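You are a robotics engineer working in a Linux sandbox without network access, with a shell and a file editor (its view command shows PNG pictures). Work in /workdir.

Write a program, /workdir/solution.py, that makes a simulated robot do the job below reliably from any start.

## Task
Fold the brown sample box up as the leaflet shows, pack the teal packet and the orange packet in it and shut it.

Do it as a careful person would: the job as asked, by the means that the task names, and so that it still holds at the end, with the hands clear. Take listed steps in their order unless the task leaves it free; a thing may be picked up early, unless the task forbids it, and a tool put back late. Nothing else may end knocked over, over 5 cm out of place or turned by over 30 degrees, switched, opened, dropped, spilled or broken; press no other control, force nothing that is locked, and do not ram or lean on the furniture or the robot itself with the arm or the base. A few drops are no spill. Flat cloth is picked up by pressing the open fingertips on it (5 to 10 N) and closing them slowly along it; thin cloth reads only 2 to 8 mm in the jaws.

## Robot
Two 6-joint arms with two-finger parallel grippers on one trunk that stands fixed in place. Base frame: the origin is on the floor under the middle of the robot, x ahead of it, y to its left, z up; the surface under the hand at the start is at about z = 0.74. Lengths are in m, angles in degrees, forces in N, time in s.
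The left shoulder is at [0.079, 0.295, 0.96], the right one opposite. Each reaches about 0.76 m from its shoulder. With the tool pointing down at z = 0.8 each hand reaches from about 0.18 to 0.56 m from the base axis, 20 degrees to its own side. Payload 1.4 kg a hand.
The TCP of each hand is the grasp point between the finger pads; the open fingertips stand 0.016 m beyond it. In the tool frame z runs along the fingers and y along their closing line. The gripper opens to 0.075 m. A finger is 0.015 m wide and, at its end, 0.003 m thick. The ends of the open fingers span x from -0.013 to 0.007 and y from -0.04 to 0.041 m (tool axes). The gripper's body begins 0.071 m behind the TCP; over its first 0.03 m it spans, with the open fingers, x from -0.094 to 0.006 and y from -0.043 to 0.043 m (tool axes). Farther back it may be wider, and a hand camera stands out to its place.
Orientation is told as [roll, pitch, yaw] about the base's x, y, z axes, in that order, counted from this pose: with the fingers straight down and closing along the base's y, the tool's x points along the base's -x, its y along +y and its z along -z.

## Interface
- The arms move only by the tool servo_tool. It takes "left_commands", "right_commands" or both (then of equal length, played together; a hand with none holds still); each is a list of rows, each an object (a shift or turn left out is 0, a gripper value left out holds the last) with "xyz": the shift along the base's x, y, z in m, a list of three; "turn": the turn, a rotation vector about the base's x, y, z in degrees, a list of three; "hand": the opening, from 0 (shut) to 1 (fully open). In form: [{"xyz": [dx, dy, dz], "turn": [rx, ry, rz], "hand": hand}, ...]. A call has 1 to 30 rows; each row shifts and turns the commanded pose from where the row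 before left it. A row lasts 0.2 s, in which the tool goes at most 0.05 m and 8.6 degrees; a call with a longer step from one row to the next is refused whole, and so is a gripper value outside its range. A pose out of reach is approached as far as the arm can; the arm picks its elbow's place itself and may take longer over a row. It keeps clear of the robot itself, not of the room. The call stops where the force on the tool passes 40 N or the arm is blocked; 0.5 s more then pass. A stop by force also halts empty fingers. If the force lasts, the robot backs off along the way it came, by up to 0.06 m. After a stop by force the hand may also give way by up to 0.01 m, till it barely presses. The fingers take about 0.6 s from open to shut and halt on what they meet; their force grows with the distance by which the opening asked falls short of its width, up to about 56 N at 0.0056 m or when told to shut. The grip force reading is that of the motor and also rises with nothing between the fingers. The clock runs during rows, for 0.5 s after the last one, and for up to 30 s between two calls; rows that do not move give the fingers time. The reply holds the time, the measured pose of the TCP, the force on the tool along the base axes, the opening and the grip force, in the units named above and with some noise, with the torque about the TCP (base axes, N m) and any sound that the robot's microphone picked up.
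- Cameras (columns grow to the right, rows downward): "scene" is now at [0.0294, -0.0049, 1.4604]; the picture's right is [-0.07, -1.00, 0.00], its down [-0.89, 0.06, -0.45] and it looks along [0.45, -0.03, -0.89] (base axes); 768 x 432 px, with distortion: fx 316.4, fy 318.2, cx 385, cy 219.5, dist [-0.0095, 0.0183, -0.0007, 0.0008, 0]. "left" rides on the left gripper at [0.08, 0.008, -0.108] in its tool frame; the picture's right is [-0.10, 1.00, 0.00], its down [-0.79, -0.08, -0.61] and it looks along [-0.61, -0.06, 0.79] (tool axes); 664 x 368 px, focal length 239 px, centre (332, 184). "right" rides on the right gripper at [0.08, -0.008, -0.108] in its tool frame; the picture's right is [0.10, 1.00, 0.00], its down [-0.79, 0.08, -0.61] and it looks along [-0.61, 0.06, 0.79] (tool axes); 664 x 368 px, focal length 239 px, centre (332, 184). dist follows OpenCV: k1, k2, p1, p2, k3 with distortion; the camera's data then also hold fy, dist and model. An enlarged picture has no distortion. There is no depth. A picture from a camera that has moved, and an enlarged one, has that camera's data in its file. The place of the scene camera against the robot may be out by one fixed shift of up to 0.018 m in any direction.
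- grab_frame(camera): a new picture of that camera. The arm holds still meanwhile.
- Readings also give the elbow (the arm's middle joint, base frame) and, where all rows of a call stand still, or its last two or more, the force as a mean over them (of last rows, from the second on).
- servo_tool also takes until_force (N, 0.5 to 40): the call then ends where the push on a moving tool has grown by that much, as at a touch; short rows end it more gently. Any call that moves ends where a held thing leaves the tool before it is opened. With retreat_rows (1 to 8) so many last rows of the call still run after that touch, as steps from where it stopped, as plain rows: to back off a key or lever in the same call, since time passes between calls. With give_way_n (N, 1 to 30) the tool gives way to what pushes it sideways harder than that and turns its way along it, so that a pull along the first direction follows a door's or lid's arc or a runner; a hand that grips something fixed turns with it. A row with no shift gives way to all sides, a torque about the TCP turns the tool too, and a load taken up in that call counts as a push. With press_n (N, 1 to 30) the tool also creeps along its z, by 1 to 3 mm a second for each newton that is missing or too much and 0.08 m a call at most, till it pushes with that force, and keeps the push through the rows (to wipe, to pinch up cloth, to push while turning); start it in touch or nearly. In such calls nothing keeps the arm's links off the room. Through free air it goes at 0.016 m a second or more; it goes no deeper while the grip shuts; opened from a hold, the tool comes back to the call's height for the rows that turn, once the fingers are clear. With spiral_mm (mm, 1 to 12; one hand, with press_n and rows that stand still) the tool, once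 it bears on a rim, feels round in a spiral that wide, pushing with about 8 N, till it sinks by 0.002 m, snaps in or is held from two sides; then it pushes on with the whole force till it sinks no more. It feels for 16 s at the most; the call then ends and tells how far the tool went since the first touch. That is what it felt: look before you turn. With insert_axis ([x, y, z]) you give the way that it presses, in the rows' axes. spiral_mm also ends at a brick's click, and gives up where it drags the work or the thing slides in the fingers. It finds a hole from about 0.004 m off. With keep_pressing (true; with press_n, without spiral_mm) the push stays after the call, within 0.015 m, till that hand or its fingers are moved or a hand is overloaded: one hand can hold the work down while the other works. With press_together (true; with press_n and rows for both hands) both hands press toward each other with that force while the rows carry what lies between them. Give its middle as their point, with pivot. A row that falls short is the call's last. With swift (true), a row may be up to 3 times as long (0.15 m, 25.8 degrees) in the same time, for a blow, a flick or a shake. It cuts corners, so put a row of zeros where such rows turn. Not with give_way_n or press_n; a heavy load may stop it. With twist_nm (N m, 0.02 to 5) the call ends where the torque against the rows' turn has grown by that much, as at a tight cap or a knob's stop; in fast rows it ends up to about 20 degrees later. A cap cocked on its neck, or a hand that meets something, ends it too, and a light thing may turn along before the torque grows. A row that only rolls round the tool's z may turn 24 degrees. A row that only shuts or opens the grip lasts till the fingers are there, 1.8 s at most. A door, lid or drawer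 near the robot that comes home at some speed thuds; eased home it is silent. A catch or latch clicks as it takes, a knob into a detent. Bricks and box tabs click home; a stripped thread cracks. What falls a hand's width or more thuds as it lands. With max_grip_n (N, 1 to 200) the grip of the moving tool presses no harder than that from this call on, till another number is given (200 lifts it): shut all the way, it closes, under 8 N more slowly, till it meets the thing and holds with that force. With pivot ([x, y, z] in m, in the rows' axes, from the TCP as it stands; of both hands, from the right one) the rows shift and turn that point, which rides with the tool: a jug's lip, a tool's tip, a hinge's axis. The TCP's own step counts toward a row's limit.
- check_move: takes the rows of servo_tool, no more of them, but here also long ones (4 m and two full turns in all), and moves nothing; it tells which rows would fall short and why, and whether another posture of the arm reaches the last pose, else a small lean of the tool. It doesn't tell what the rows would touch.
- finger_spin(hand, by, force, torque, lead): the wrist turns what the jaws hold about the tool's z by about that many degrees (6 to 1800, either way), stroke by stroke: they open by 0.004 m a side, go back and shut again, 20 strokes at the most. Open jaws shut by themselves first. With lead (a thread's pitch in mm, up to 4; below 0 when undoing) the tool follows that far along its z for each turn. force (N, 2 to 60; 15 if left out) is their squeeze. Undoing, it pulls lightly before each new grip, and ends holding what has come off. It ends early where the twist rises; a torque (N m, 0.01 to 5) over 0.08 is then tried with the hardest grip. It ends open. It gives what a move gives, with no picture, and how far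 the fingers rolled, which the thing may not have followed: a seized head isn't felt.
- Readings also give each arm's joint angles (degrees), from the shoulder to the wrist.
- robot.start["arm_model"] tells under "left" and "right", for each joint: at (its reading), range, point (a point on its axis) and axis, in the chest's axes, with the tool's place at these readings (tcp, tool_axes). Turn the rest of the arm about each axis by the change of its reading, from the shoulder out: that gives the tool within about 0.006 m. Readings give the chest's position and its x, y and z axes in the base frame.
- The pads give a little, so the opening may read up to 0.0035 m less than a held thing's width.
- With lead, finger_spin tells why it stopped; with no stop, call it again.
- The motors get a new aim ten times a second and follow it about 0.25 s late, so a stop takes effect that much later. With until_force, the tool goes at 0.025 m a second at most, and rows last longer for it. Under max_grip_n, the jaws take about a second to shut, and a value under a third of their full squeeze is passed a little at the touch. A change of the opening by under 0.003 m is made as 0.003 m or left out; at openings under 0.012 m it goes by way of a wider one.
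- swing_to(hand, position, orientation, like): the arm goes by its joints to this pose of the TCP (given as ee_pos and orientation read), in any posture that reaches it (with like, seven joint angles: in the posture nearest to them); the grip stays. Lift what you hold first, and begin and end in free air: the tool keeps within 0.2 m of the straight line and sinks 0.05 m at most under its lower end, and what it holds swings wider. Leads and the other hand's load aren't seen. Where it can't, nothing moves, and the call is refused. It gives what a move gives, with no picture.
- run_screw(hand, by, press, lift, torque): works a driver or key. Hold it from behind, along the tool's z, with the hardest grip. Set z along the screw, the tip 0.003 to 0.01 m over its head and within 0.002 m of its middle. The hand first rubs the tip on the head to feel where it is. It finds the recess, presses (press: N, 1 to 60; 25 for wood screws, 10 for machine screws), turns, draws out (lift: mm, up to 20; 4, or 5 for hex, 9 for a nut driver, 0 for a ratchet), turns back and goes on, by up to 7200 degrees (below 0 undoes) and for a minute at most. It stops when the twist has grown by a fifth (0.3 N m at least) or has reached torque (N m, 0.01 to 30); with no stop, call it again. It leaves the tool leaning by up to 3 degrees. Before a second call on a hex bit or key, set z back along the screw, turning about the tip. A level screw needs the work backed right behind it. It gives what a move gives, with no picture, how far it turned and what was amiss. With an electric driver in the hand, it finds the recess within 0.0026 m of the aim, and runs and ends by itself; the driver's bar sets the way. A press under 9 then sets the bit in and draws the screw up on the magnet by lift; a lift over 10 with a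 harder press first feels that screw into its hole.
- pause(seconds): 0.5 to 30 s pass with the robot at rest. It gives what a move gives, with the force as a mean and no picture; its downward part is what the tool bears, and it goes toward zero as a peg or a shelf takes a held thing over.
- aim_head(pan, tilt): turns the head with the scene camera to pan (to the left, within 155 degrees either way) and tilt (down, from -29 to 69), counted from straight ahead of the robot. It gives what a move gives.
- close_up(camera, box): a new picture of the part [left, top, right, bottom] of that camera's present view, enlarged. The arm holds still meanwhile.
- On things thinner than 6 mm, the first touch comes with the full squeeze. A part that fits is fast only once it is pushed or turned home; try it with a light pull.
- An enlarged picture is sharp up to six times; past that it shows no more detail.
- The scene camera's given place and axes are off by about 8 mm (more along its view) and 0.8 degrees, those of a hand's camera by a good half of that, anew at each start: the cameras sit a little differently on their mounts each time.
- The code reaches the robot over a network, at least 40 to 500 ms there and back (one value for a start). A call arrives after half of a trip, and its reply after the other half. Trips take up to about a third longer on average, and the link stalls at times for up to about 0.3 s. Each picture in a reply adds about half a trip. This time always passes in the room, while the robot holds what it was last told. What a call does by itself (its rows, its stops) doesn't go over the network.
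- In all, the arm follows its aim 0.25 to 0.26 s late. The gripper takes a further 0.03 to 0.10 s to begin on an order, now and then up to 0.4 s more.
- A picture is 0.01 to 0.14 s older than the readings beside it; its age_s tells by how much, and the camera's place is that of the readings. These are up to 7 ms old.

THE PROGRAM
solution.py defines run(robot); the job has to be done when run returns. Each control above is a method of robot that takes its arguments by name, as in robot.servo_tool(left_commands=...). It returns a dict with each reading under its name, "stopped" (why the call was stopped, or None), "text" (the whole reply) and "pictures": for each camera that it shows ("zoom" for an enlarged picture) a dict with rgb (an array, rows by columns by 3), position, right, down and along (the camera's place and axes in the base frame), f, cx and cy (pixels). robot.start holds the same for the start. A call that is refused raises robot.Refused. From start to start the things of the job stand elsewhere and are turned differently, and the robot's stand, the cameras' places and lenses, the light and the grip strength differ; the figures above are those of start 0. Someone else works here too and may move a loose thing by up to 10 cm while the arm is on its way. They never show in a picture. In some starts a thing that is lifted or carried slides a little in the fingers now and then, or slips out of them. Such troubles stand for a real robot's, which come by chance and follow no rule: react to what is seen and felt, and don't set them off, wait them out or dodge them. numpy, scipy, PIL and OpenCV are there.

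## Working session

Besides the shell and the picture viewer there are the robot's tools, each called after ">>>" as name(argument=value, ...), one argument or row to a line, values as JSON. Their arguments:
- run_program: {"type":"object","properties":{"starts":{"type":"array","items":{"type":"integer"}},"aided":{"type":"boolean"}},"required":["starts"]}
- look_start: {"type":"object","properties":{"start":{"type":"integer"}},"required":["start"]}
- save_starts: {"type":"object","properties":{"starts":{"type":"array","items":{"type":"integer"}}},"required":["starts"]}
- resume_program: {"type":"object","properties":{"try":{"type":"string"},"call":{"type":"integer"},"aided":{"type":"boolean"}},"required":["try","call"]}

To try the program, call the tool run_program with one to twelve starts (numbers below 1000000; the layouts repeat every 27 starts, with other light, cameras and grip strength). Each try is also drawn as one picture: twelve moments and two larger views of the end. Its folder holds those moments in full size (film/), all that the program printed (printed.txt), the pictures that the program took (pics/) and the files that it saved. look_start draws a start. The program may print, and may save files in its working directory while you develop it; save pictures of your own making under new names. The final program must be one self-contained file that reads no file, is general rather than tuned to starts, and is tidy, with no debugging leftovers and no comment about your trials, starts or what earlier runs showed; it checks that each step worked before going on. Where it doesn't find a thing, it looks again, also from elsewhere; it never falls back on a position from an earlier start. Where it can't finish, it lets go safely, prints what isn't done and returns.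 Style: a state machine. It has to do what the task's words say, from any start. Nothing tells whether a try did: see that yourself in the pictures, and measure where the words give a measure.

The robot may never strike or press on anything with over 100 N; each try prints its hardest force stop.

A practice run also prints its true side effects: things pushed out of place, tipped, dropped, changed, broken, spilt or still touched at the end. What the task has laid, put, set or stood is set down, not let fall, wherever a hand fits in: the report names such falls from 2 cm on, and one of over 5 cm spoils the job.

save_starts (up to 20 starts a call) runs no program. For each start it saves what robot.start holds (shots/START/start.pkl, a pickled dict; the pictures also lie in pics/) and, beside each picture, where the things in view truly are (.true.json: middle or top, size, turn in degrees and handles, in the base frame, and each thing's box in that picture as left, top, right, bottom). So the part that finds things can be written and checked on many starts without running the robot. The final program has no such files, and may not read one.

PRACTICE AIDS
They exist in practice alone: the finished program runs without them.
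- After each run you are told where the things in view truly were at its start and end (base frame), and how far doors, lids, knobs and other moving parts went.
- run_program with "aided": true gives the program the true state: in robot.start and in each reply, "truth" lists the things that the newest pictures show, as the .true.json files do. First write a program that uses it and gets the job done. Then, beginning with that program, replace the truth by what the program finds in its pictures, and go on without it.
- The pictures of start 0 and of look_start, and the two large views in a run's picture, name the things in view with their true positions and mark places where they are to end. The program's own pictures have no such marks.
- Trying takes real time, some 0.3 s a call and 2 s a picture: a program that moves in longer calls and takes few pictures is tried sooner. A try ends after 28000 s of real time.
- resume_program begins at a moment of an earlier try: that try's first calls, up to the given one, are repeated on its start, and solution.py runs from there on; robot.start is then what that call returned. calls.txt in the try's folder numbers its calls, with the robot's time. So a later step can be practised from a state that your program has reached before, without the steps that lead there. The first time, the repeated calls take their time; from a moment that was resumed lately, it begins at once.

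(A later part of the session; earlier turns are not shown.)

```bash
cd /workdir && cp -r src src_v4 && ls runs | tail -15 && wc -l src/*.py && cat src/i_job.py
```

```text
082_start81
082_start9
082_start93
083_start13
083_start15
083_start26
083_start29
083_start30
083_start31
083_start32
083_start34
083_start49
083_start6
083_start66
083_start8
   106 src/a_head.py
   233 src/b_arm.py
   152 src/c_model.py
   284 src/d_vision.py
   174 src/e_find.py
   304 src/f_rig.py
   169 src/g_plan.py
   328 src/h_work.py
   741 src/i_job.py
  2491 total


# ---------------------------------------------------------------- the job

SAG = 12
DOUBLE_WALL = 9.5 * MM
FOLDED_FRONT = {"front": 90, "top": 82, "inner": 98, **dict.fromkeys(SIDES + EARS, 90)}
SQUARE_WING = 87
FLUSH = 4.5
FLATTENING = [(47, 50), (45, 15), (21, 17), (3, 25), (-8, 24), (-16, 21), (-22, 16), (-25, 10)]
GRIP_DEPTH = 11
PACKET_GRIP = 8
PACKET_GRIPS = [turn(ACROSS, lean) @ axes(-UP, flip * ACROSS) for lean, flip in ((15, -1), (0, 1), (27, -1))]
SETTING_DOWN = [(22, 80), (22, 40), (32, 30), (28, 19.5 - GRIP_DEPTH)]
MOST_TRIES = {"decide": 200, "recover": 30}


def setting_down(half, arm, R):
    """The stroke that puts a packet into one half of the box, with a finger sliding down close to the side wall."""
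    return Stroke(arm, [(half * x, 5, z, 0, 54) for x, z in SETTING_DOWN], R)


class Job(Bench):
    """The state machine. Each state does one step, looks at the result and returns the next state."""

    def __init__(self, robot):
        super().__init__(robot)
        self.tries = Counter()
        self.calibrated = False
        self.pressed = False
        self.order = list(COLOURS)
        self.laid = set()

    def survey(self):
        for arm in self.rig.arms:
            self.rig.swing(arm, PARKED * [arm.side, 1, 1, 1, 1, arm.side])
        for pan, tilt in ((0, 58), (-20, 52), (20, 52)):
            self.rig.call("aim_head", pan=pan, tilt=tilt)
            self.overview = self.rig.view("scene")
            fit = self.spot(Carton.lying(0.4, 0.0, 0.0), {})
            if fit.match > 0.2:
                self.carton = fit.carton
                self.take_stock()
                return self.calibrate
        raise Trouble("the blank is not to be seen")

    def spot(self, carton, doubt):
        """The best fit of a carton folded like this one, anywhere in the overview."""
        guesses = brown_guesses(carton, self.overview)
        view = self.close_view(np.vstack([guess.corners() for guess in guesses]))
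        return max((measured(guess, [view], doubt) for guess in guesses), key=lambda fit: fit.evidence)

    def take_stock(self):
        """Find the table's edges, the packets and the other things in the overview."""
        self.corner = table_corner(self.overview, self.carton)
        view = self.close_view(TABLE_TOP)
        found = {colour: find_packet(view, colour) or find_packet(self.overview, colour) for colour in COLOURS}
        self.packets = {colour: pose for colour, pose in found.items() if pose}
        known = [self.carton.corners([name]) for name in NAMES] + [p(PACKET_CORNERS) for p in self.packets.values()]
        self.things = other_things(self.overview, self.corner, known)

    def calibrate(self):
        calibration = Calibration(self.rig, self.carton)
        before = self.close_view(self.carton.corners())
        calibration.sight(before, (8, 6, 4, 3, 2, 1.5))
        for arm in self.rig.arms:
            obstacles = self.obstacles(arm).plus(self.carton.dots() + 0.02 * UP)
            options = [joints for far in (0.25, 0.33) for y in (-40, 30, 90)
                       for joints in self.lookouts(arm, self.carton.at(0, y), obstacles, 0.025, 40, far)]
            chosen = options[:1]
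            while len(chosen) < 9:
                chosen.append(max(options, key=lambda q: min(np.linalg.norm((q - c)[3:] * [1, 1, 0.6]) for c in chosen)))
            for joints in sorted(chosen, key=lambda q: q[5]):
                self.travel(arm, joints, WIDE, obstacles)
                calibration.sight(self.rig.view(arm.name), (28, 20, 14, 10, 7, 5, 3, 2, 1.5))
                calibration.solve()
            self.park(arm)
        for view in list(calibration.sightings):
            calibration.sight(view, (8, 6, 4, 3, 2, 1.5))
        calibration.solve()
        self.carton = calibration.carton
        before.place(self.rig.camera_of(before))
        then, now = (measured(self.carton, [view], {}).carton for view in (before, self.close_view(self.carton.corners())))
        if np.abs(then.corners() - now.corners()).max() > 5 * MM:
            raise Trouble("the blank was moved meanwhile")
        self.overview = self.rig.view("scene")
        self.take_stock()
        self.calibrated = True
        return self.decide

    def lacking(self):
        """The states whose work is still to be done, in the leaflet's order."""
        angles = self.carton.angles

        def least(names):
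            return min(angles[name] for name in names)

        tucked = self.carton.gape < 16 and angles["flap"] > 72
        work = [(self.lay_flat, self.carton.tilt > 10),
                (self.first_side, angles[self.right_side()] < 30 and abs(abs(self.carton.yaw) - 90) < 50),
                (self.turn_round, angles["side+"] < 30),
                (self.second_side, angles["side-"] < 30),
                (self.square_side, least(SIDES) < 79 and max(angles[name] for name in EARS) < 30),
                (self.turn_ear, not self.locked and least(EARS) < 76),
                (self.raise_front, angles["front"] < 30),
                (self.lock_front, not self.locked),
                (self.raise_back, angles["back"] < 25),
                (self.raise_wing, least(WINGS) < 35),
                (self.square_wing, not tucked and least(WINGS) < SQUARE_WING),
                (self.bend_flap, angles["flap"] < 35),
                (self.bend_lid, angles["lid"] < 26),
                (self.reseat, set(self.packed) - self.laid),
                (self.pack, len(self.packed) < len(COLOURS)),
                (self.shut, not tucked),
                (self.press_home, not self.pressed or self.carton.gape > FLUSH)]
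        return [state for state, lacks in work if lacks]

    def decide(self):
        return [*self.lacking(), self.finish][0]

    def lay_flat(self):
        """Set the carton, which has tipped over a crease, back on its base."""
        walls = [self.wall_pinches(arm, name) for arm in self.rig.arms for name in SIDES]
        plan = [self.carton, self.carton.resting(False)]
        options = max(walls, key=lambda options: best_pinch(options, plan, self.surroundings(), self.carton)[1])
        self.lead(options[0].arm, self.grasp(options, plan)[-1], press=0)
        self.let_go(options[0].arm)
        self.look()
        return self.decide

    def right_side(self):
        return "side+" if self.carton.yaw < 0 else "side-"

    def first_side(self):
        """Slide the side that faces right over the table's edge, where it can be pinched, and raise it."""
        name = self.right_side()
        options = pinches(self.right, name, [23], [0, -20, 20, -35, 35], range(-60, 31, 10))

        def best(carton):
            plans = [[carton.bent({name: first}), carton.bent({name: 50}), carton.moved(Pose([0, 0.03, 0])).bent({name: 100})]
                     for first in (12, 22)]
            return easiest(plans, lambda plan, _: best_pinch(options, plan, self.surroundings(), carton, 0.9)[1], 0.9)

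        plan, score = best(self.carton)
        if score > 0.7:
            self.overbend(self.right, self.grasp(options, plan), 100, 0)
            return self.decide
        x, y, _ = self.carton.pose.p
        shifts = [np.array([np.clip(x, 0.39, 0.42) - x, self.corner[1] + inside * MM - y, 0]) for inside in range(85, 45, -5)]
        shift = feasible(easiest(shifts, lambda shift, _: best(self.carton.moved(Pose(shift)))[1], 0.9), "pinch a side")
        far = -20 if name == "side+" else 20
        self.drag([self.right], [(far, y, 1.5) for y in (30, 0, -30)], shift - [0, 6 * MM, 0])
        return self.decide

    def turn_round(self):
        """Turn a blank whose lid points at the robot, by the side that stands."""
        if self.carton.angles["side-"] < 70:
            return self.square_side
        if self.carton.yaw > 0:
            self.carry(Carton.lying(0.44, self.corner[1] + 0.14, 175))
        self.carry(Carton.lying(0.41, self.corner[1] + 0.07, -100))
        return self.decide

    def second_side(self):
        """Tip the blank by its right side, so that the left hand can pinch the other side."""
        if self.carton.angles["side+"] < 45:
            return self.square_side
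        holds = pinches(self.right, "side+", [23], [0], SQUARE_FIRST)
        grips = pinches(self.left, "side-", [23], [0, -20, 20], range(-30, 61, 10))

        def tipping(carton):
            return [carton, carton.pitched(262, 18).bent({"side+": carton.angles["side+"] - SAG})]

        def raising(tipped):
            flat = tipped.pitched(262, -tipped.tilt).laid()
            return [tipped.bent({"side-": 15}), flat.bent({"side-": 50}), flat.bent({"side-": 100})]

        def rate(carton):
            plan = tipping(carton)
            score = best_pinch(grips, raising(plan[-1]), self.surroundings(), plan[-1], 0.9)[1]
            score = min(score, (carton.at(0, 250)[1] - self.corner[1]) / 0.02)
            return min(score, best_pinch(holds, plan, self.surroundings(), carton, 0.9)[1]) if score > 0 else score

        self.arrange(rate, yaws=range(-120, -59, 10))
        self.lead(self.right, *self.grasp(holds, tipping(self.carton))[1:], press=0)
        self.stand_by(self.left)
        self.look(**{"side+": 4})
        plan = self.grasp(grips, raising(self.carton))
        self.let_go(self.right)
        self.park(self.right)
        self.overbend(self.left, plan, 100, 0)
        self.look(**{"side+": 6})
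        return self.decide

    def square_side(self):
        def way(arm, name):
            return (pinches(arm, name, [23, 28, 33], [0], sorted(range(-60, 61, 10), key=abs)),
                    lambda carton: [carton, carton.bent({name: 139})])

        ways = [way(arm, name) for arm in (self.right, self.left) for name in SIDES if 30 <= self.carton.angles[name] < 79]
        self.overbend(*self.prepare(ways), 143, 60)
        return self.decide

    def turn_ear(self):
        """Turn in an ear, bearing on the far end of its side so that the blank stays put."""
        def way(arm, name):
            down, end = (1 if name in ("front ear+", "back ear-") else -1), (1 if "back" in name else -1)

            def plan_for(carton):
                upright = carton.bent({PANELS[name].parent: 89})
                return [upright] + [c.pitched(58 * end, -5 * end) for c in (upright, upright.bent({name: 149}))]

            return pinches(arm, name, [45, 48], [3 * down], down * np.array([90, 75, 105, 60])), plan_for

        ways = [way(arm, name) for name in EARS if self.carton.angles[name] < 76 for arm in (self.right, self.left)]
        self.overbend(*self.prepare(ways), 153, 15, 5 * MM)
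        return self.decide

    def roll(self, name, rest):
        """Fold a wall up by rolling the carton over that crease and back, so that the table does the bending."""
        y = PANELS[name].pivot[1] / MM

        def plan_for(carton):
            return [carton.pitched(y, np.sign(y) * a).bent({name: max(a, carton.angles[name])})
                    for a in 88 - np.abs(steps(-88, 88, 11))]

        arm, plan = self.prepare([(self.wall_pinches(arm, side), plan_for)
                                  for arm in (self.right, self.left) for side in SIDES])
        self.unsure = {name: 40}
        self.lead(arm, *plan[1:9], press=6 * MM)
        self.rig.wait(10)
        self.lead(arm, *plan[9:], press=2 * MM)
        self.carton = self.carton.bent({name: rest})
        self.let_go(arm)
        self.look(**{name: 12})
        return self.decide

    def raise_front(self):
        return self.roll("front", 49)

    def folding_keys(self):
        """The way (y, z, tilt, opening) by which the inner wall is brought up, over the ears and down.

        While it is straight, the back of the inner finger pushes it. Once it is bent, the outer finger raises the front.
        """
        now = Carton(Pose(), self.carton.angles)
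        up = now.bent({"front": 90, "top": now.angles["top"] + 15})
        start, way = now.bent({"front": now.angles["front"] - 20}), []
        if now.angles["top"] + now.angles["inner"] < 60:
            for state in through([start, up, up.bent({"top": 92, "inner": 18})], 15):
                face, edge = (state.on("inner", 0, -116.5 - out, -2)[1:] / MM for out in (31, 45))
                z = min(face[1], edge[1] - 17) if edge[0] < face[0] else face[1]
                way.append((min(face[0], edge[0] - 0.36 * (edge[1] - z)) - 25, z, 0, 46))
            way.insert(0, (min(way[0][0], now.on("inner", 0, -164.5)[1] / MM - 39), *way[0][1:]))
        else:
            for state, tilt in [(state, 35) for state in between(start, up)] + [(up, 22), (up, 10)]:
                way.append((*state.on("front", 0, -100, -2)[1:] / MM + 33 * toward(tilt)[:2], tilt, 66))
        y, z, tilt, opening = way[0]
        return [(y, z + 40, tilt, opening), *way, (-50, 27, 0, 46), (-47, 22, 0, 32), (-49, 14, 0, 26)]

    def wall_press(self, arm, joints, carton):
        """The other hand's easiest way onto the top of the front wall, beside the arm that pinches it."""
        edgewise = itertools.product([-58], (0, -20, -35, 20), (45, 30, 60), (0, 180, 35, 215, -35, 145))
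        flatwise = [(-58 + 8 * np.sign(across), across, along, spin)
                    for across in (-50, -60, 50, 60) for along in (0, 20, 35) for spin in (90, 270)]
        presses = [Stroke(self.rig.other(arm), [(end * 55, y, 51 + z, 0, 0) for z in (HOVER, -3)],
                          turn(ACROSS, across) @ turn(ALONG, end * along) @ axes(-UP, toward(spin)))
                   for y, across, along, spin in [*edgewise, *flatwise] for end in (1, -1)]
        return best_helper(presses, arm, [joints], PINCHED, carton.pose, self.surroundings())

    def folding_team(self, carton):
        pushes = [push for x in (0, -22, 22)
                  for push in strokes(self.rig.arms, [(x, *key) for key in self.folding_keys()])]
        holds = pins(self.rig.arms, [(x, y, 1.5) for y in (95, 135, 175) for x in (0, -40, 40)
                                     if (carton.at(x, y)[:2] - self.corner).min() > 0.012])
        spared = carton.dots([name for name in NAMES if "front" not in name and name not in ("top", "inner")])

        def pressing(push):
            return self.wall_press(push.arm, push.arm.joints_for(push.on(carton.pose)[-1][0]), carton)[1]

        return best_team(pushes, holds, carton.pose, self.surroundings(), (spared, carton.dots()), pressing)

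    def lock_front(self):
        """Fold the inner wall down and pinch it to the front wall, while the other hand presses its tabs home."""
        push, hold = self.team_up(self.folding_team)
        arm = push.arm
< truncated lines 313-462 >
... R to it, the easier of its two frames and the rating."""
        stroke = Stroke(arm, [(0, 0, 60, 0, 70), (0, 0, 9 - GRIP_DEPTH, 0, 70)], R)
        frames = [packet @ Pose(R=turn(UP, half)) for half in (0, 180)]
        around = self.surroundings(but=colour).plus(carton.dots())
        return stroke, *easiest(frames, lambda frame, floor: stroke.rate(frame, around, floor))

    def grips_on(self, colour, packet):
        """Each arm and tool axes by which the packet can be taken across its width."""
        return [(arm, R) for R in PACKET_GRIPS for arm in self.rig.arms
                if self.way_onto(colour, packet, arm, R, self.carton)[2] > 0.4]

    def way_in(self, carton, options, also=lambda stroke: 2.0):
        """The easiest of these strokes into the box, which may brush its side walls, and its rating."""
        walls = Obstacles(self.corner, self.things).plus(carton.dots(set(HINGES) - set(SIDES)))

        def rate(stroke, floor):
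            score = stroke.rate(carton.pose, walls, floor)
            return min(score, also(stroke)) if score > floor else score

        return easiest(options, rate, 0.9)

    def draw_near(self):
        """Slide a packet that is hard to take toward the nearest place where it is easy, or make room for that."""
        colour = min(self.packets, key=self.order.index)
        packet, around = self.packets[colour], self.surroundings(but=colour).plus(self.carton.dots())
        rest = cKDTree(around.points)

        def rate(shift, _):
            swept = np.vstack([packet(PACKET_CORNERS) + part * shift for part in (0.25, 0.5, 0.75, 1)])
            free = min(rest.query(swept)[0].min(), (swept[:, :2] - self.corner).min()) > 0.012
            return len(self.grips_on(colour, packet + 0.75 * shift)) if free else -1

        shift, count = easiest([far * toward(way) for far in steps(0.04, 0.24, 0.041) for way in range(0, 360, 20)], rate, 3)
        if count < 1:
            self.order.reverse()
            self.arrange(lambda carton: cdist(carton.corners(), [packet.p - 0.1 * ACROSS]).min() / 0.1 - 0.8)
        else:
            self.slide(self.rig.arms, packet, [(0, 0, 9)], capped(shift, 0.1), around, press=LEAN_ON)
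        return self.decide

    def pack(self):
        """Take the next packet to a free half of the box, which is first put where that is easy."""
        for colour in [colour for colour in COLOURS if colour not in self.packed]:
            self.locate(colour)
        if not self.packets or set(self.packed) - self.laid:
            return self.decide
        colour, *later = sorted(self.packets, key=self.order.index)
        grips = {colour: self.grips_on(colour, packet) for colour, packet in self.packets.items()}
        if not grips[colour]:
            return self.draw_near
        half = self.free_half(colour)

        def best(carton, colour, half):
            return self.way_in(carton, [setting_down(half, *grip) for grip in grips[colour]],
                               lambda put: self.way_onto(colour, self.packets[colour], put.arm, put.R, carton)[2])

        def rate(carton):
            score = best(carton, colour, half)[1]
            for other in later:
                score = min(score, max(0.5, best(carton, other, -half)[1])) if score > 0.5 and grips[other] else score
            return min(score, max(0.5, self.closing_team(carton)[1])) if score > 0.5 else score

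        if not self.arrange(rate, yaws=range(-210, 31, 15)):
            return self.draw_near
        put = best(self.carton, colour, half)[0]
        self.pick_up(colour, *self.way_onto(colour, self.packets[colour], put.arm, put.R, self.carton)[:2])
        self.make_way(put.arm, put.sweep(self.carton.pose))
        self.bring(put.arm, put.on(self.carton.pose)[0][0])
        self.confirm()
        self.set_down(colour, put)
        return self.decide

    def free_half(self, colour):
        """The half of the box (1 or -1 along its x) that the other packet leaves to this one."""
        taken = [place[0] for other, place in self.packed.items() if other != colour]
        return -1 if sum(taken) > 0 else 1

    def pick_up(self, colour, stroke, frame):
        """Centre the hand over a packet on the table by its own camera, and lift it."""
        arm = stroke.arm
        self.begin(stroke, frame)
        for tolerance in (25 * MM, 6 * MM):
            seen = find_packet(self.rig.view(arm.name), colour)
            if not seen or np.linalg.norm(seen.p - frame.p) > tolerance:
                raise Trouble(f"the {colour} packet is not where it was")
            frame = min((seen @ Pose(R=turn(UP, half)) for half in (0, 180)), key=lambda pose: pose.apart(frame)[1])
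            self.rig.follow(arm, [stroke.on(frame)[0][0]])
            self.rig.settle(arm)
        self.lift(colour, arm, stroke.on(frame)[1][0])

    def lift(self, colour, arm, grip):
        """Go down round a packet till the fingertips touch what it lies on, rise a little, take it and raise it."""
        self.rig.follow(arm, [grip + -13 * MM * UP], 0.2)
        self.rig.follow(arm, [grip + (arm.pose.p[2] - grip.p[2] + 5 * MM) * UP], 0.2)
        self.rig.settle(arm, 2 * MM)
        self.held[arm] = True
        if not self.rig.hold(arm, PACKET_GRIP, PACKET[0], 5 * MM):
            raise Trouble(f"the fingers did not close on the {colour} packet")
        del self.held[arm]
        self.packets.pop(colour, None)
        self.packed.pop(colour, None)
        self.laid.discard(colour)
        self.load = arm, arm.pose
        self.withdraw(arm, 0.055 * UP)

    def bring(self, arm, pose):
        """Travel with a packet in the fingers."""
        obstacles = self.obstacles(arm)
        self.travel(arm, pose, None, obstacles.plus(*(obstacles.points + 0.025 * toward(way) for way in range(0, 360, 90))))
        if abs(arm.width - PACKET[0]) > 5 * MM:
            raise Trouble("the packet has left the fingers")

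    def set_down(self, colour, put):
        """Lower a packet onto the base of the box, let go and see where it lies."""
        arm, (above, inside, beside, down) = put.arm, (pose for pose, _ in put.on(self.carton.pose))
        for pose in (above, inside):
            self.rig.follow(arm, [pose], 0.3)
            self.rig.settle(arm, 1.5 * MM)
        self.rig.follow(arm, [beside, down + -4 * MM * UP], GENTLY)
        if arm.pose.p[2] - down.p[2] > PACKET[2] or abs(arm.width - PACKET[0]) > 5 * MM:
            raise Trouble(f"the {colour} packet was not brought down to the base")
        self.rig.grip(arm, arm.width + 7 * MM)
        self.load = None
        self.laid.add(colour)
        self.rig.follow(arm, [beside, inside, above], 0.3)
        self.look()
        self.locate(colour)

    def reseat(self):
        """Take up a packet that has dropped into the box, if the fingers fit round it, and set it down properly."""
        colour = min(set(self.packed) - self.laid)
        self.laid.add(colour)
        x, y, _ = self.packed[colour] / MM
        keys = [(np.clip(x, -25, 25), np.clip(y, 3, 12), z, 0, 60) for z in (80, 19.5 - GRIP_DEPTH)]
        take, score = self.way_in(self.carton, [Stroke(arm, keys, R) for R in PACKET_GRIPS for arm in self.rig.arms])
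        if abs(x) < 32 and score > FEASIBLE:
            self.begin(take, self.carton.pose)
            self.confirm()
            (above, _), (grip, _) = take.on(self.carton.pose)
            self.rig.follow(take.arm, [above])
            self.rig.settle(take.arm)
            half = self.free_half(colour) if len(self.packed) > 1 else math.copysign(1, x)
            self.lift(colour, take.arm, grip)
            self.set_down(colour, setting_down(half, take.arm, take.R))
        return self.decide

    def closing_keys(self, carton):
        """The keys of the hand that cups the lid and back wall, and of the one that stops the box and tucks the flap."""
        now = Carton(Pose(), carton.angles)
        back, lid, flap = (carton.angles[name] for name in ("back", "lid", "flap"))

        def cup(back, lid, out, tilt, off=(0, 0)):
            y, z = now.bent({"back": back, "lid": lid}).on("lid", 0, 109.6 + out, -3)[1:] / MM + off + 35 * toward(tilt)[:2]
            return 0, y, z, tilt, 70

        def paddle(angle, off, tilt):
            return 0, *(now.bent({"back": 87, "lid": 65, "flap": angle}).on("flap", 0, 262.3, -2)[1:] / MM + off), tilt, 0

        stop, hold = (0, -67, 36, 48, 0), cup(89, 63, 62, -32)
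        return [(cup(back, lid, 42, -55, (40, 20)), (0, -90, 46, 48, 0)),
                (cup(back, lid, 42, -55, (12, 0)), stop),
                (cup(52, lid + 7, 40, -52), stop),
                (cup(70, lid + 16, 40, -48), stop),
                (cup(90, 56, 42, -45), stop),
                (cup(90, 60, 52, -37), stop),
                (hold, (0, -100, 46, 48, 0)),
                (hold, paddle(flap, (-22, -6), 0)),
                (hold, paddle(flap, (-8, -9), 0)),
                (hold, paddle(70, (-3, -8), 5)),
                (hold, paddle(90, (-3, -5), 15)),
                (hold, (0, -42, 63, 24, 0)),
                (cup(89, 72, 62, -29), (0, -36, 61, 24, 0)),
                (cup(89, 79, 63, -26), (0, -41, 60, 40, 0)),
                (cup(89, 84, 64, -22), (0, -95, 66, 40, 0)),
                (cup(89, 84, 64, -22, (20, 45)), (0, -100, 75, 40, 0))]

    def closing_team(self, carton):
        cups, tucks = (strokes(self.rig.arms, keys) for keys in zip(*self.closing_keys(carton)))
        return best_team(cups, tucks, carton.pose, self.surroundings())

    def shut(self):
        """Bring the lid down with its wings inside, then push the flap in behind the front wall."""
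        cup, tuck = team = self.team_up(self.closing_team, yaws=range(-210, 31, 15))

        def go(*stages):
            for stage in stages:
                self.rig.together({stroke.arm: stroke.on(frame)[stage] for stroke in team})
                self.rig.settle(cup.arm, 3 * MM)

        for stroke in team:
            self.begin(stroke, self.carton.pose)
        self.confirm()
        frame = self.carton.pose
        go(0)
        self.rig.settle(tuck.arm)
        self.unsure = {"back": 30, "lid": 30, "flap": 20}
        go(*range(1, 7))
        for _ in range(2):
            go(7)
            self.carton = self.carton.bent({"back": 88, "lid": 57})
            self.look(back=5, lid=10)
            frame = self.carton.pose
            self.unsure = {"back": 10, "lid": 10, "flap": 20, **dict.fromkeys(WINGS, 8)}
        if self.carton.gape > 47:
            raise Trouble("a wing has caught on the side of the box")
        self.rig.follow(tuck.arm, [pose for pose, _ in tuck.on(frame)[7:11]], 0.25)
        self.rig.insist(tuck.arm, [tuck.on(frame)[11][0]], [frame.R @ turn(ACROSS, 24) @ ALONG], 0.02)
        go(*range(12, 16))
        self.held.clear()
        self.pressed = False
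        self.carton = self.carton.bent(SHUT)
        self.look(back=3, lid=10)
        return self.decide

    def press_home(self):
        """Press on the seam between lid and front wall, which stops the fingertips where the lid is flush."""
        keys = [(0, -54, 85, 0, 40), (0, -54, 62, 0, 40)]
        ways = [Stroke(arm, keys, turn(ACROSS, lean) @ axes(-UP, toward(spin)))
                for lean in (0, 10, -10) for arm in self.rig.arms for spin in (10, -10, 170, 190)]
        stroke = feasible(best_stroke(ways, self.carton.pose, self.surroundings()), "press the lid home")
        self.begin(stroke, self.carton.pose)
        self.confirm()
        self.rig.follow(stroke.arm, [stroke.on(self.carton.pose)[0][0]])
        self.rig.settle(stroke.arm)
        self.rig.follow(stroke.arm, [stroke.arm.goal + -(36 * MM + LEAN_ON) * UP], GENTLY)
        self.let_go(stroke.arm)
        self.pressed = True
        self.carton = self.carton.bent({"lid": 180 - self.carton.angles["back"]})
        self.look(lid=5)
        return self.decide

    def finish(self):
        """With the hands clear, see that the box stays shut."""
        for arm in self.rig.arms:
            self.stand_by(arm)
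        self.rig.wait(3)
        self.look(back=3, lid=6)
        for arm in self.rig.arms:
            self.park(arm)
        return self.decide if self.lacking() else None

    def free_hands(self):
        """Set down what is held, let go and take the hands away."""
        if self.load and abs(self.load[0].width - PACKET[0]) < 5 * MM:
            arm, place = self.load
            self.withdraw(arm, max(0.0, place.p[2] + 0.07 - arm.pose.p[2]) * UP)
            with suppress(Trouble):
                self.bring(arm, place + 0.04 * UP)
            self.withdraw(arm, (place.p[2] - 3 * MM - arm.pose.p[2]) * UP)
            self.held[arm] = True
        self.load = None
        for arm, pinch in self.held.items():
            if isinstance(pinch, Pinch) and arm.width > MM and self.carton.tilt > 2:
                with suppress(Trouble):
                    self.lead(arm, self.carton.resting(False), press=0)
        for arm in sorted(self.held, key=lambda arm: bool(self.held[arm])):
            self.let_go(arm, opening=WIDE if arm.width > 6 * MM else AJAR)
            self.withdraw(arm, 0.05 * UP)
        for arm in sorted(self.rig.arms, key=lambda arm: -arm.pose.p[2]):
            self.park(arm)

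    def recover(self):
        """After trouble: free the hands and see afresh how the carton lies."""
        if not self.calibrated:
            return self.survey
        self.free_hands()
        doubt = {**{name: 2 for name in (LID_PARTS if self.locked else HINGES) if self.carton.angles[name] > 20}, **self.unsure}
        self.overview = self.rig.view("scene")
        self.carton = max((self.spot(guess, doubt) for guess in self.postures()), key=lambda fit: fit.evidence).carton
        for arm in self.rig.arms:
            self.stand_by(arm)
        self.look(**doubt)
        if self.locked or self.carton.angles["front"] > 75:
            self.carton = self.carton.bent(FOLDED_FRONT)
        return self.decide

    def give_up(self):
        with suppress(Trouble):
            self.free_hands()
        undone = [state.__name__.replace("_", " ") for state in self.lacking()] if self.calibrated else ["anything"]
        print("Not done:", ", ".join(undone or ["the last check"]))

    def step(self, state):
        """Run one state, unless it has been tried too often, and return the next."""
        name = state.__name__
        self.tries[name] += 1
        if self.tries[name] > MOST_TRIES.get(name, 12):
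            return self.give_up()
        try:
            following = state()
        except (Trouble, ValueError) as trouble:
            print(f"{name}: {trouble}")
            for arm in self.rig.arms:
                arm.mishaps.append(arm.joints)
            return self.recover
        if name not in MOST_TRIES:
            for arm in self.rig.arms:
                arm.mishaps.clear()
        return following


def run(robot):
    job = Job(robot)
    state = job.survey
    while state:
        state = job.step(state)
```

```bash
cd /workdir && sed -n 310,465p src/i_job.py
```

```text
        for rise in (0, 7, 14):
            self.rig.follow(arm, [pose + rise * MM * UP])
            self.rig.squeeze(arm, DOUBLE_WALL, 30)
            if arm.width < 14 * MM:
                break
        self.rig.follow(arm, [pose + -LEAN_ON * UP])
        if not self.locked:
            self.rig.squeeze(arm, 0.0, 30)
        if not 7 * MM < arm.width < 14 * MM:
            raise Trouble("the inner wall did not fold down")

    def press_tabs(self, arm):
        """Press on the top of the front wall, which that arm pinches, and work its fingers till the tabs click."""
        press, score = self.wall_press(arm, arm.joints, self.carton)
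        if score < -0.7:
            raise Trouble("the top of the front wall is out of reach")
        self.begin(press, self.carton.pose)
        self.confirm()
        self.unsure = {"front": 30, "inner": 30}
        self.pin(press, self.carton.pose)
        for force in (10, 15, 21, 28):
            if not self.locked:
                self.rig.bear_down(press.arm, force)
            for opening in (DOUBLE_WALL + 3.5 * MM, DOUBLE_WALL, 0.0):
                if not self.locked:
                    self.rig.squeeze(arm, opening, 30)
        self.rig.bear_down(press.arm, 0)
        if not self.locked:
            raise Trouble("the tabs did not click home")
        self.let_go(press.arm)

    def raise_back(self):
        return self.roll("back", 38)

    def bend_on_lid(self, names, peak, most, dwell, yaws):
        def way(arm, name):
            end = -1 if name == "wing-" else 1
            return (pinches(arm, name, [22], -end * np.array([20, 5]), end * np.array([15, 0, 30, -15, 45, -30])),
                    lambda carton: [carton.bent({name: max(12, carton.angles[name])}), carton.bent({name: peak})])

        ways = [way(arm, name) for name in names for arm in (self.right, self.left)]
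        self.overbend(*self.prepare(ways, yaws=yaws), most, dwell, 3 * MM)
        return self.decide

    def raise_wing(self):
        return self.bend_on_lid([n for n in WINGS if self.carton.angles[n] < 35], 105, 115, 0, range(-150, -29, 15))

    def wing_team(self, name, carton):
        """The strokes for folding a wing flat onto the lid and for pressing the lid onto the table meanwhile."""
        end, back = (1 if name == "wing+" else -1), carton.angles["back"]
        keys = [(end * (67.2 + out), 180, z, 0, 0) for out, z in FLATTENING]
        pushes = [Stroke(arm, keys, turn(ACROSS, along) @ turn(ALONG, end * lean) @ axes(-UP, toward(spin)))
                  for along in (0, 15, -15, 30, -30) for lean in (25, 15) for spin in (0, 180, 30, 210, -30, 150)
                  for arm in self.rig.arms]
        holds = [Stroke(arm, [(-end * x, 61.5 + out * toward(a)[0], HOVER + out * toward(a)[1], 0, 0)
                              for a in steps(back + 8, 0, 12)], R)
                 for R in downward((15, 28, 40)) if end * R[0, 2] > 0.1
                 for arm in self.rig.arms for x, out in ((30, 115), (30, 85))]
        tipped = carton.resting(True)
        frame = tipped.frames["back"]
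        spared = tipped.dots([other for other in NAMES if other != name]), tipped.dots()
        team, score = best_team(pushes, holds, frame, self.surroundings(), spared)
        return team, min(score, (frame([0, 0.19, 0])[:2] - self.corner).min() / 0.03)

    def square_wing(self):
        """Fold each wing flat onto the lid, so that it springs back to a little past square."""
        names = [name for name in WINGS if self.carton.angles[name] < SQUARE_WING]
        self.arrange(lambda carton: min(self.wing_team(name, carton)[1] for name in names), range(-165, -14, 15))
        for name in names:
            push, hold = feasible(self.wing_team(name, self.carton), f"fold the {name} flat")
            tipped = self.carton.resting(True)
            self.begin(hold, tipped.frames["back"])
            poses = [pose for pose, _ in hold.on(tipped.frames["back"])]
            self.rig.follow(hold.arm, [*poses, poses[-1] + -(HOVER * MM + BEAR_DOWN) * UP], 0.2)
            self.carton = tipped
            self.begin(push, tipped.frames["back"])
            self.look()
            poses = [pose for pose, _ in push.on(self.carton.frames["back"])]
            self.rig.follow(push.arm, poses[:2])
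            self.rig.settle(push.arm)
            self.unsure = {name: 30}
            self.rig.insist(push.arm, [*poses[2:], poses[-1] + -5 * MM * UP], most=0.05, within=3.5 * MM)
            self.rig.wait(min(8 * self.tries["square_wing"], 60))
            self.rig.follow(push.arm, poses[::-1], 0.3)
            self.carton = self.carton.bent({name: 93})
            self.let_go(push.arm, hold.arm)
            self.look(**{name: 8})
        return self.decide

    def bend_flap(self):
        return self.bend_on_lid(["flap"], 100, 104, 0, range(-195, 1, 15))

    def bend_lid(self):
        """Lay the back wall on the table and raise the lid from it by a wing, so that its crease gives."""
        def plan_for(carton):
            back = carton.angles["back"]
            tipped = [carton.bent({"lid": angle}).pitched(61.5, back) for angle in (back, 68, back)]
            return [carton, *tipped, carton.bent({"lid": 38, **dict.fromkeys(WINGS, 100)})]

        ways = [(pinches(arm, name, [19], end * np.array([0, 15, -15]), end * np.array([45, 30, 60, 15, 0, 75])), plan_for)
                for arm in self.rig.arms for name, end in zip(WINGS, (1, -1))]
        arm, plan = self.prepare(ways, yaws=range(-195, 1, 15))
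        self.unsure = {"lid": 30}
        self.lead(arm, *plan[1:3])
        self.rig.wait(15)
        self.lead(arm, plan[3], press=5 * MM)
        self.lead(arm, plan[4], press=MM)
        self.let_go(arm)
        self.carton = self.carton.bent({name: plan[0].angles[name] for name in WINGS})
        self.look(lid=10)
        return self.decide

    def locate(self, colour):
        """Find a packet anew, in the box or on the table."""
        for view in self.search(self.packets.get(colour, self.carton.pose).p):
            boxed, lying = boxed_at(view, colour, self.carton), find_packet(view, colour)
            if boxed is not None:
                self.packets.pop(colour, None)
                self.packed[colour] = boxed
                return
            if lying:
                self.packets[colour] = lying
                return
        raise Trouble(f"the {colour} packet is not to be seen")

    def way_onto(self, colour, packet, arm, R, carton):
        """The way down onto a packet with the tool's axes at R to it, the easier of its two frames and the rating."""
        stroke = Stroke(arm, [(0, 0, 60, 0, 70), (0, 0, 9 - GRIP_DEPTH, 0, 70)], R)
        frames = [packet @ Pose(R=turn(UP, half)) for half in (0, 180)]
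        around = self.surroundings(but=colour).plus(carton.dots())
        return stroke, *easiest(frames, lambda frame, floor: stroke.rate(frame, around, floor))

    def grips_on(self, colour, packet):
        """Each arm and tool axes by which the packet can be taken across its width."""
        return [(arm, R) for R in PACKET_GRIPS for arm in self.rig.arms
                if self.way_onto(colour, packet, arm, R, self.carton)[2] > 0.4]

    def way_in(self, carton, options, also=lambda stroke: 2.0):
        """The easiest of these strokes into the box, which may brush its side walls, and its rating."""
        walls = Obstacles(self.corner, self.things).plus(carton.dots(set(HINGES) - set(SIDES)))

        def rate(stroke, floor):
            score = stroke.rate(carton.pose, walls, floor)
            return min(score, also(stroke)) if score > floor else score

        return easiest(options, rate, 0.9)

    def draw_near(self):
        """Slide a packet that is hard to take toward the nearest place where it is easy, or make room for that."""
        colour = min(self.packets, key=self.order.index)
        packet, around = self.packets[colour], self.surroundings(but=colour).plus(self.carton.dots())
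        rest = cKDTree(around.points)

        def rate(shift, _):
            swept = np.vstack([packet(PACKET_CORNERS) + part * shift for part in (0.25, 0.5, 0.75, 1)])
            free = min(rest.query(swept)[0].min(), (swept[:, :2] - self.corner).min()) > 0.012
```

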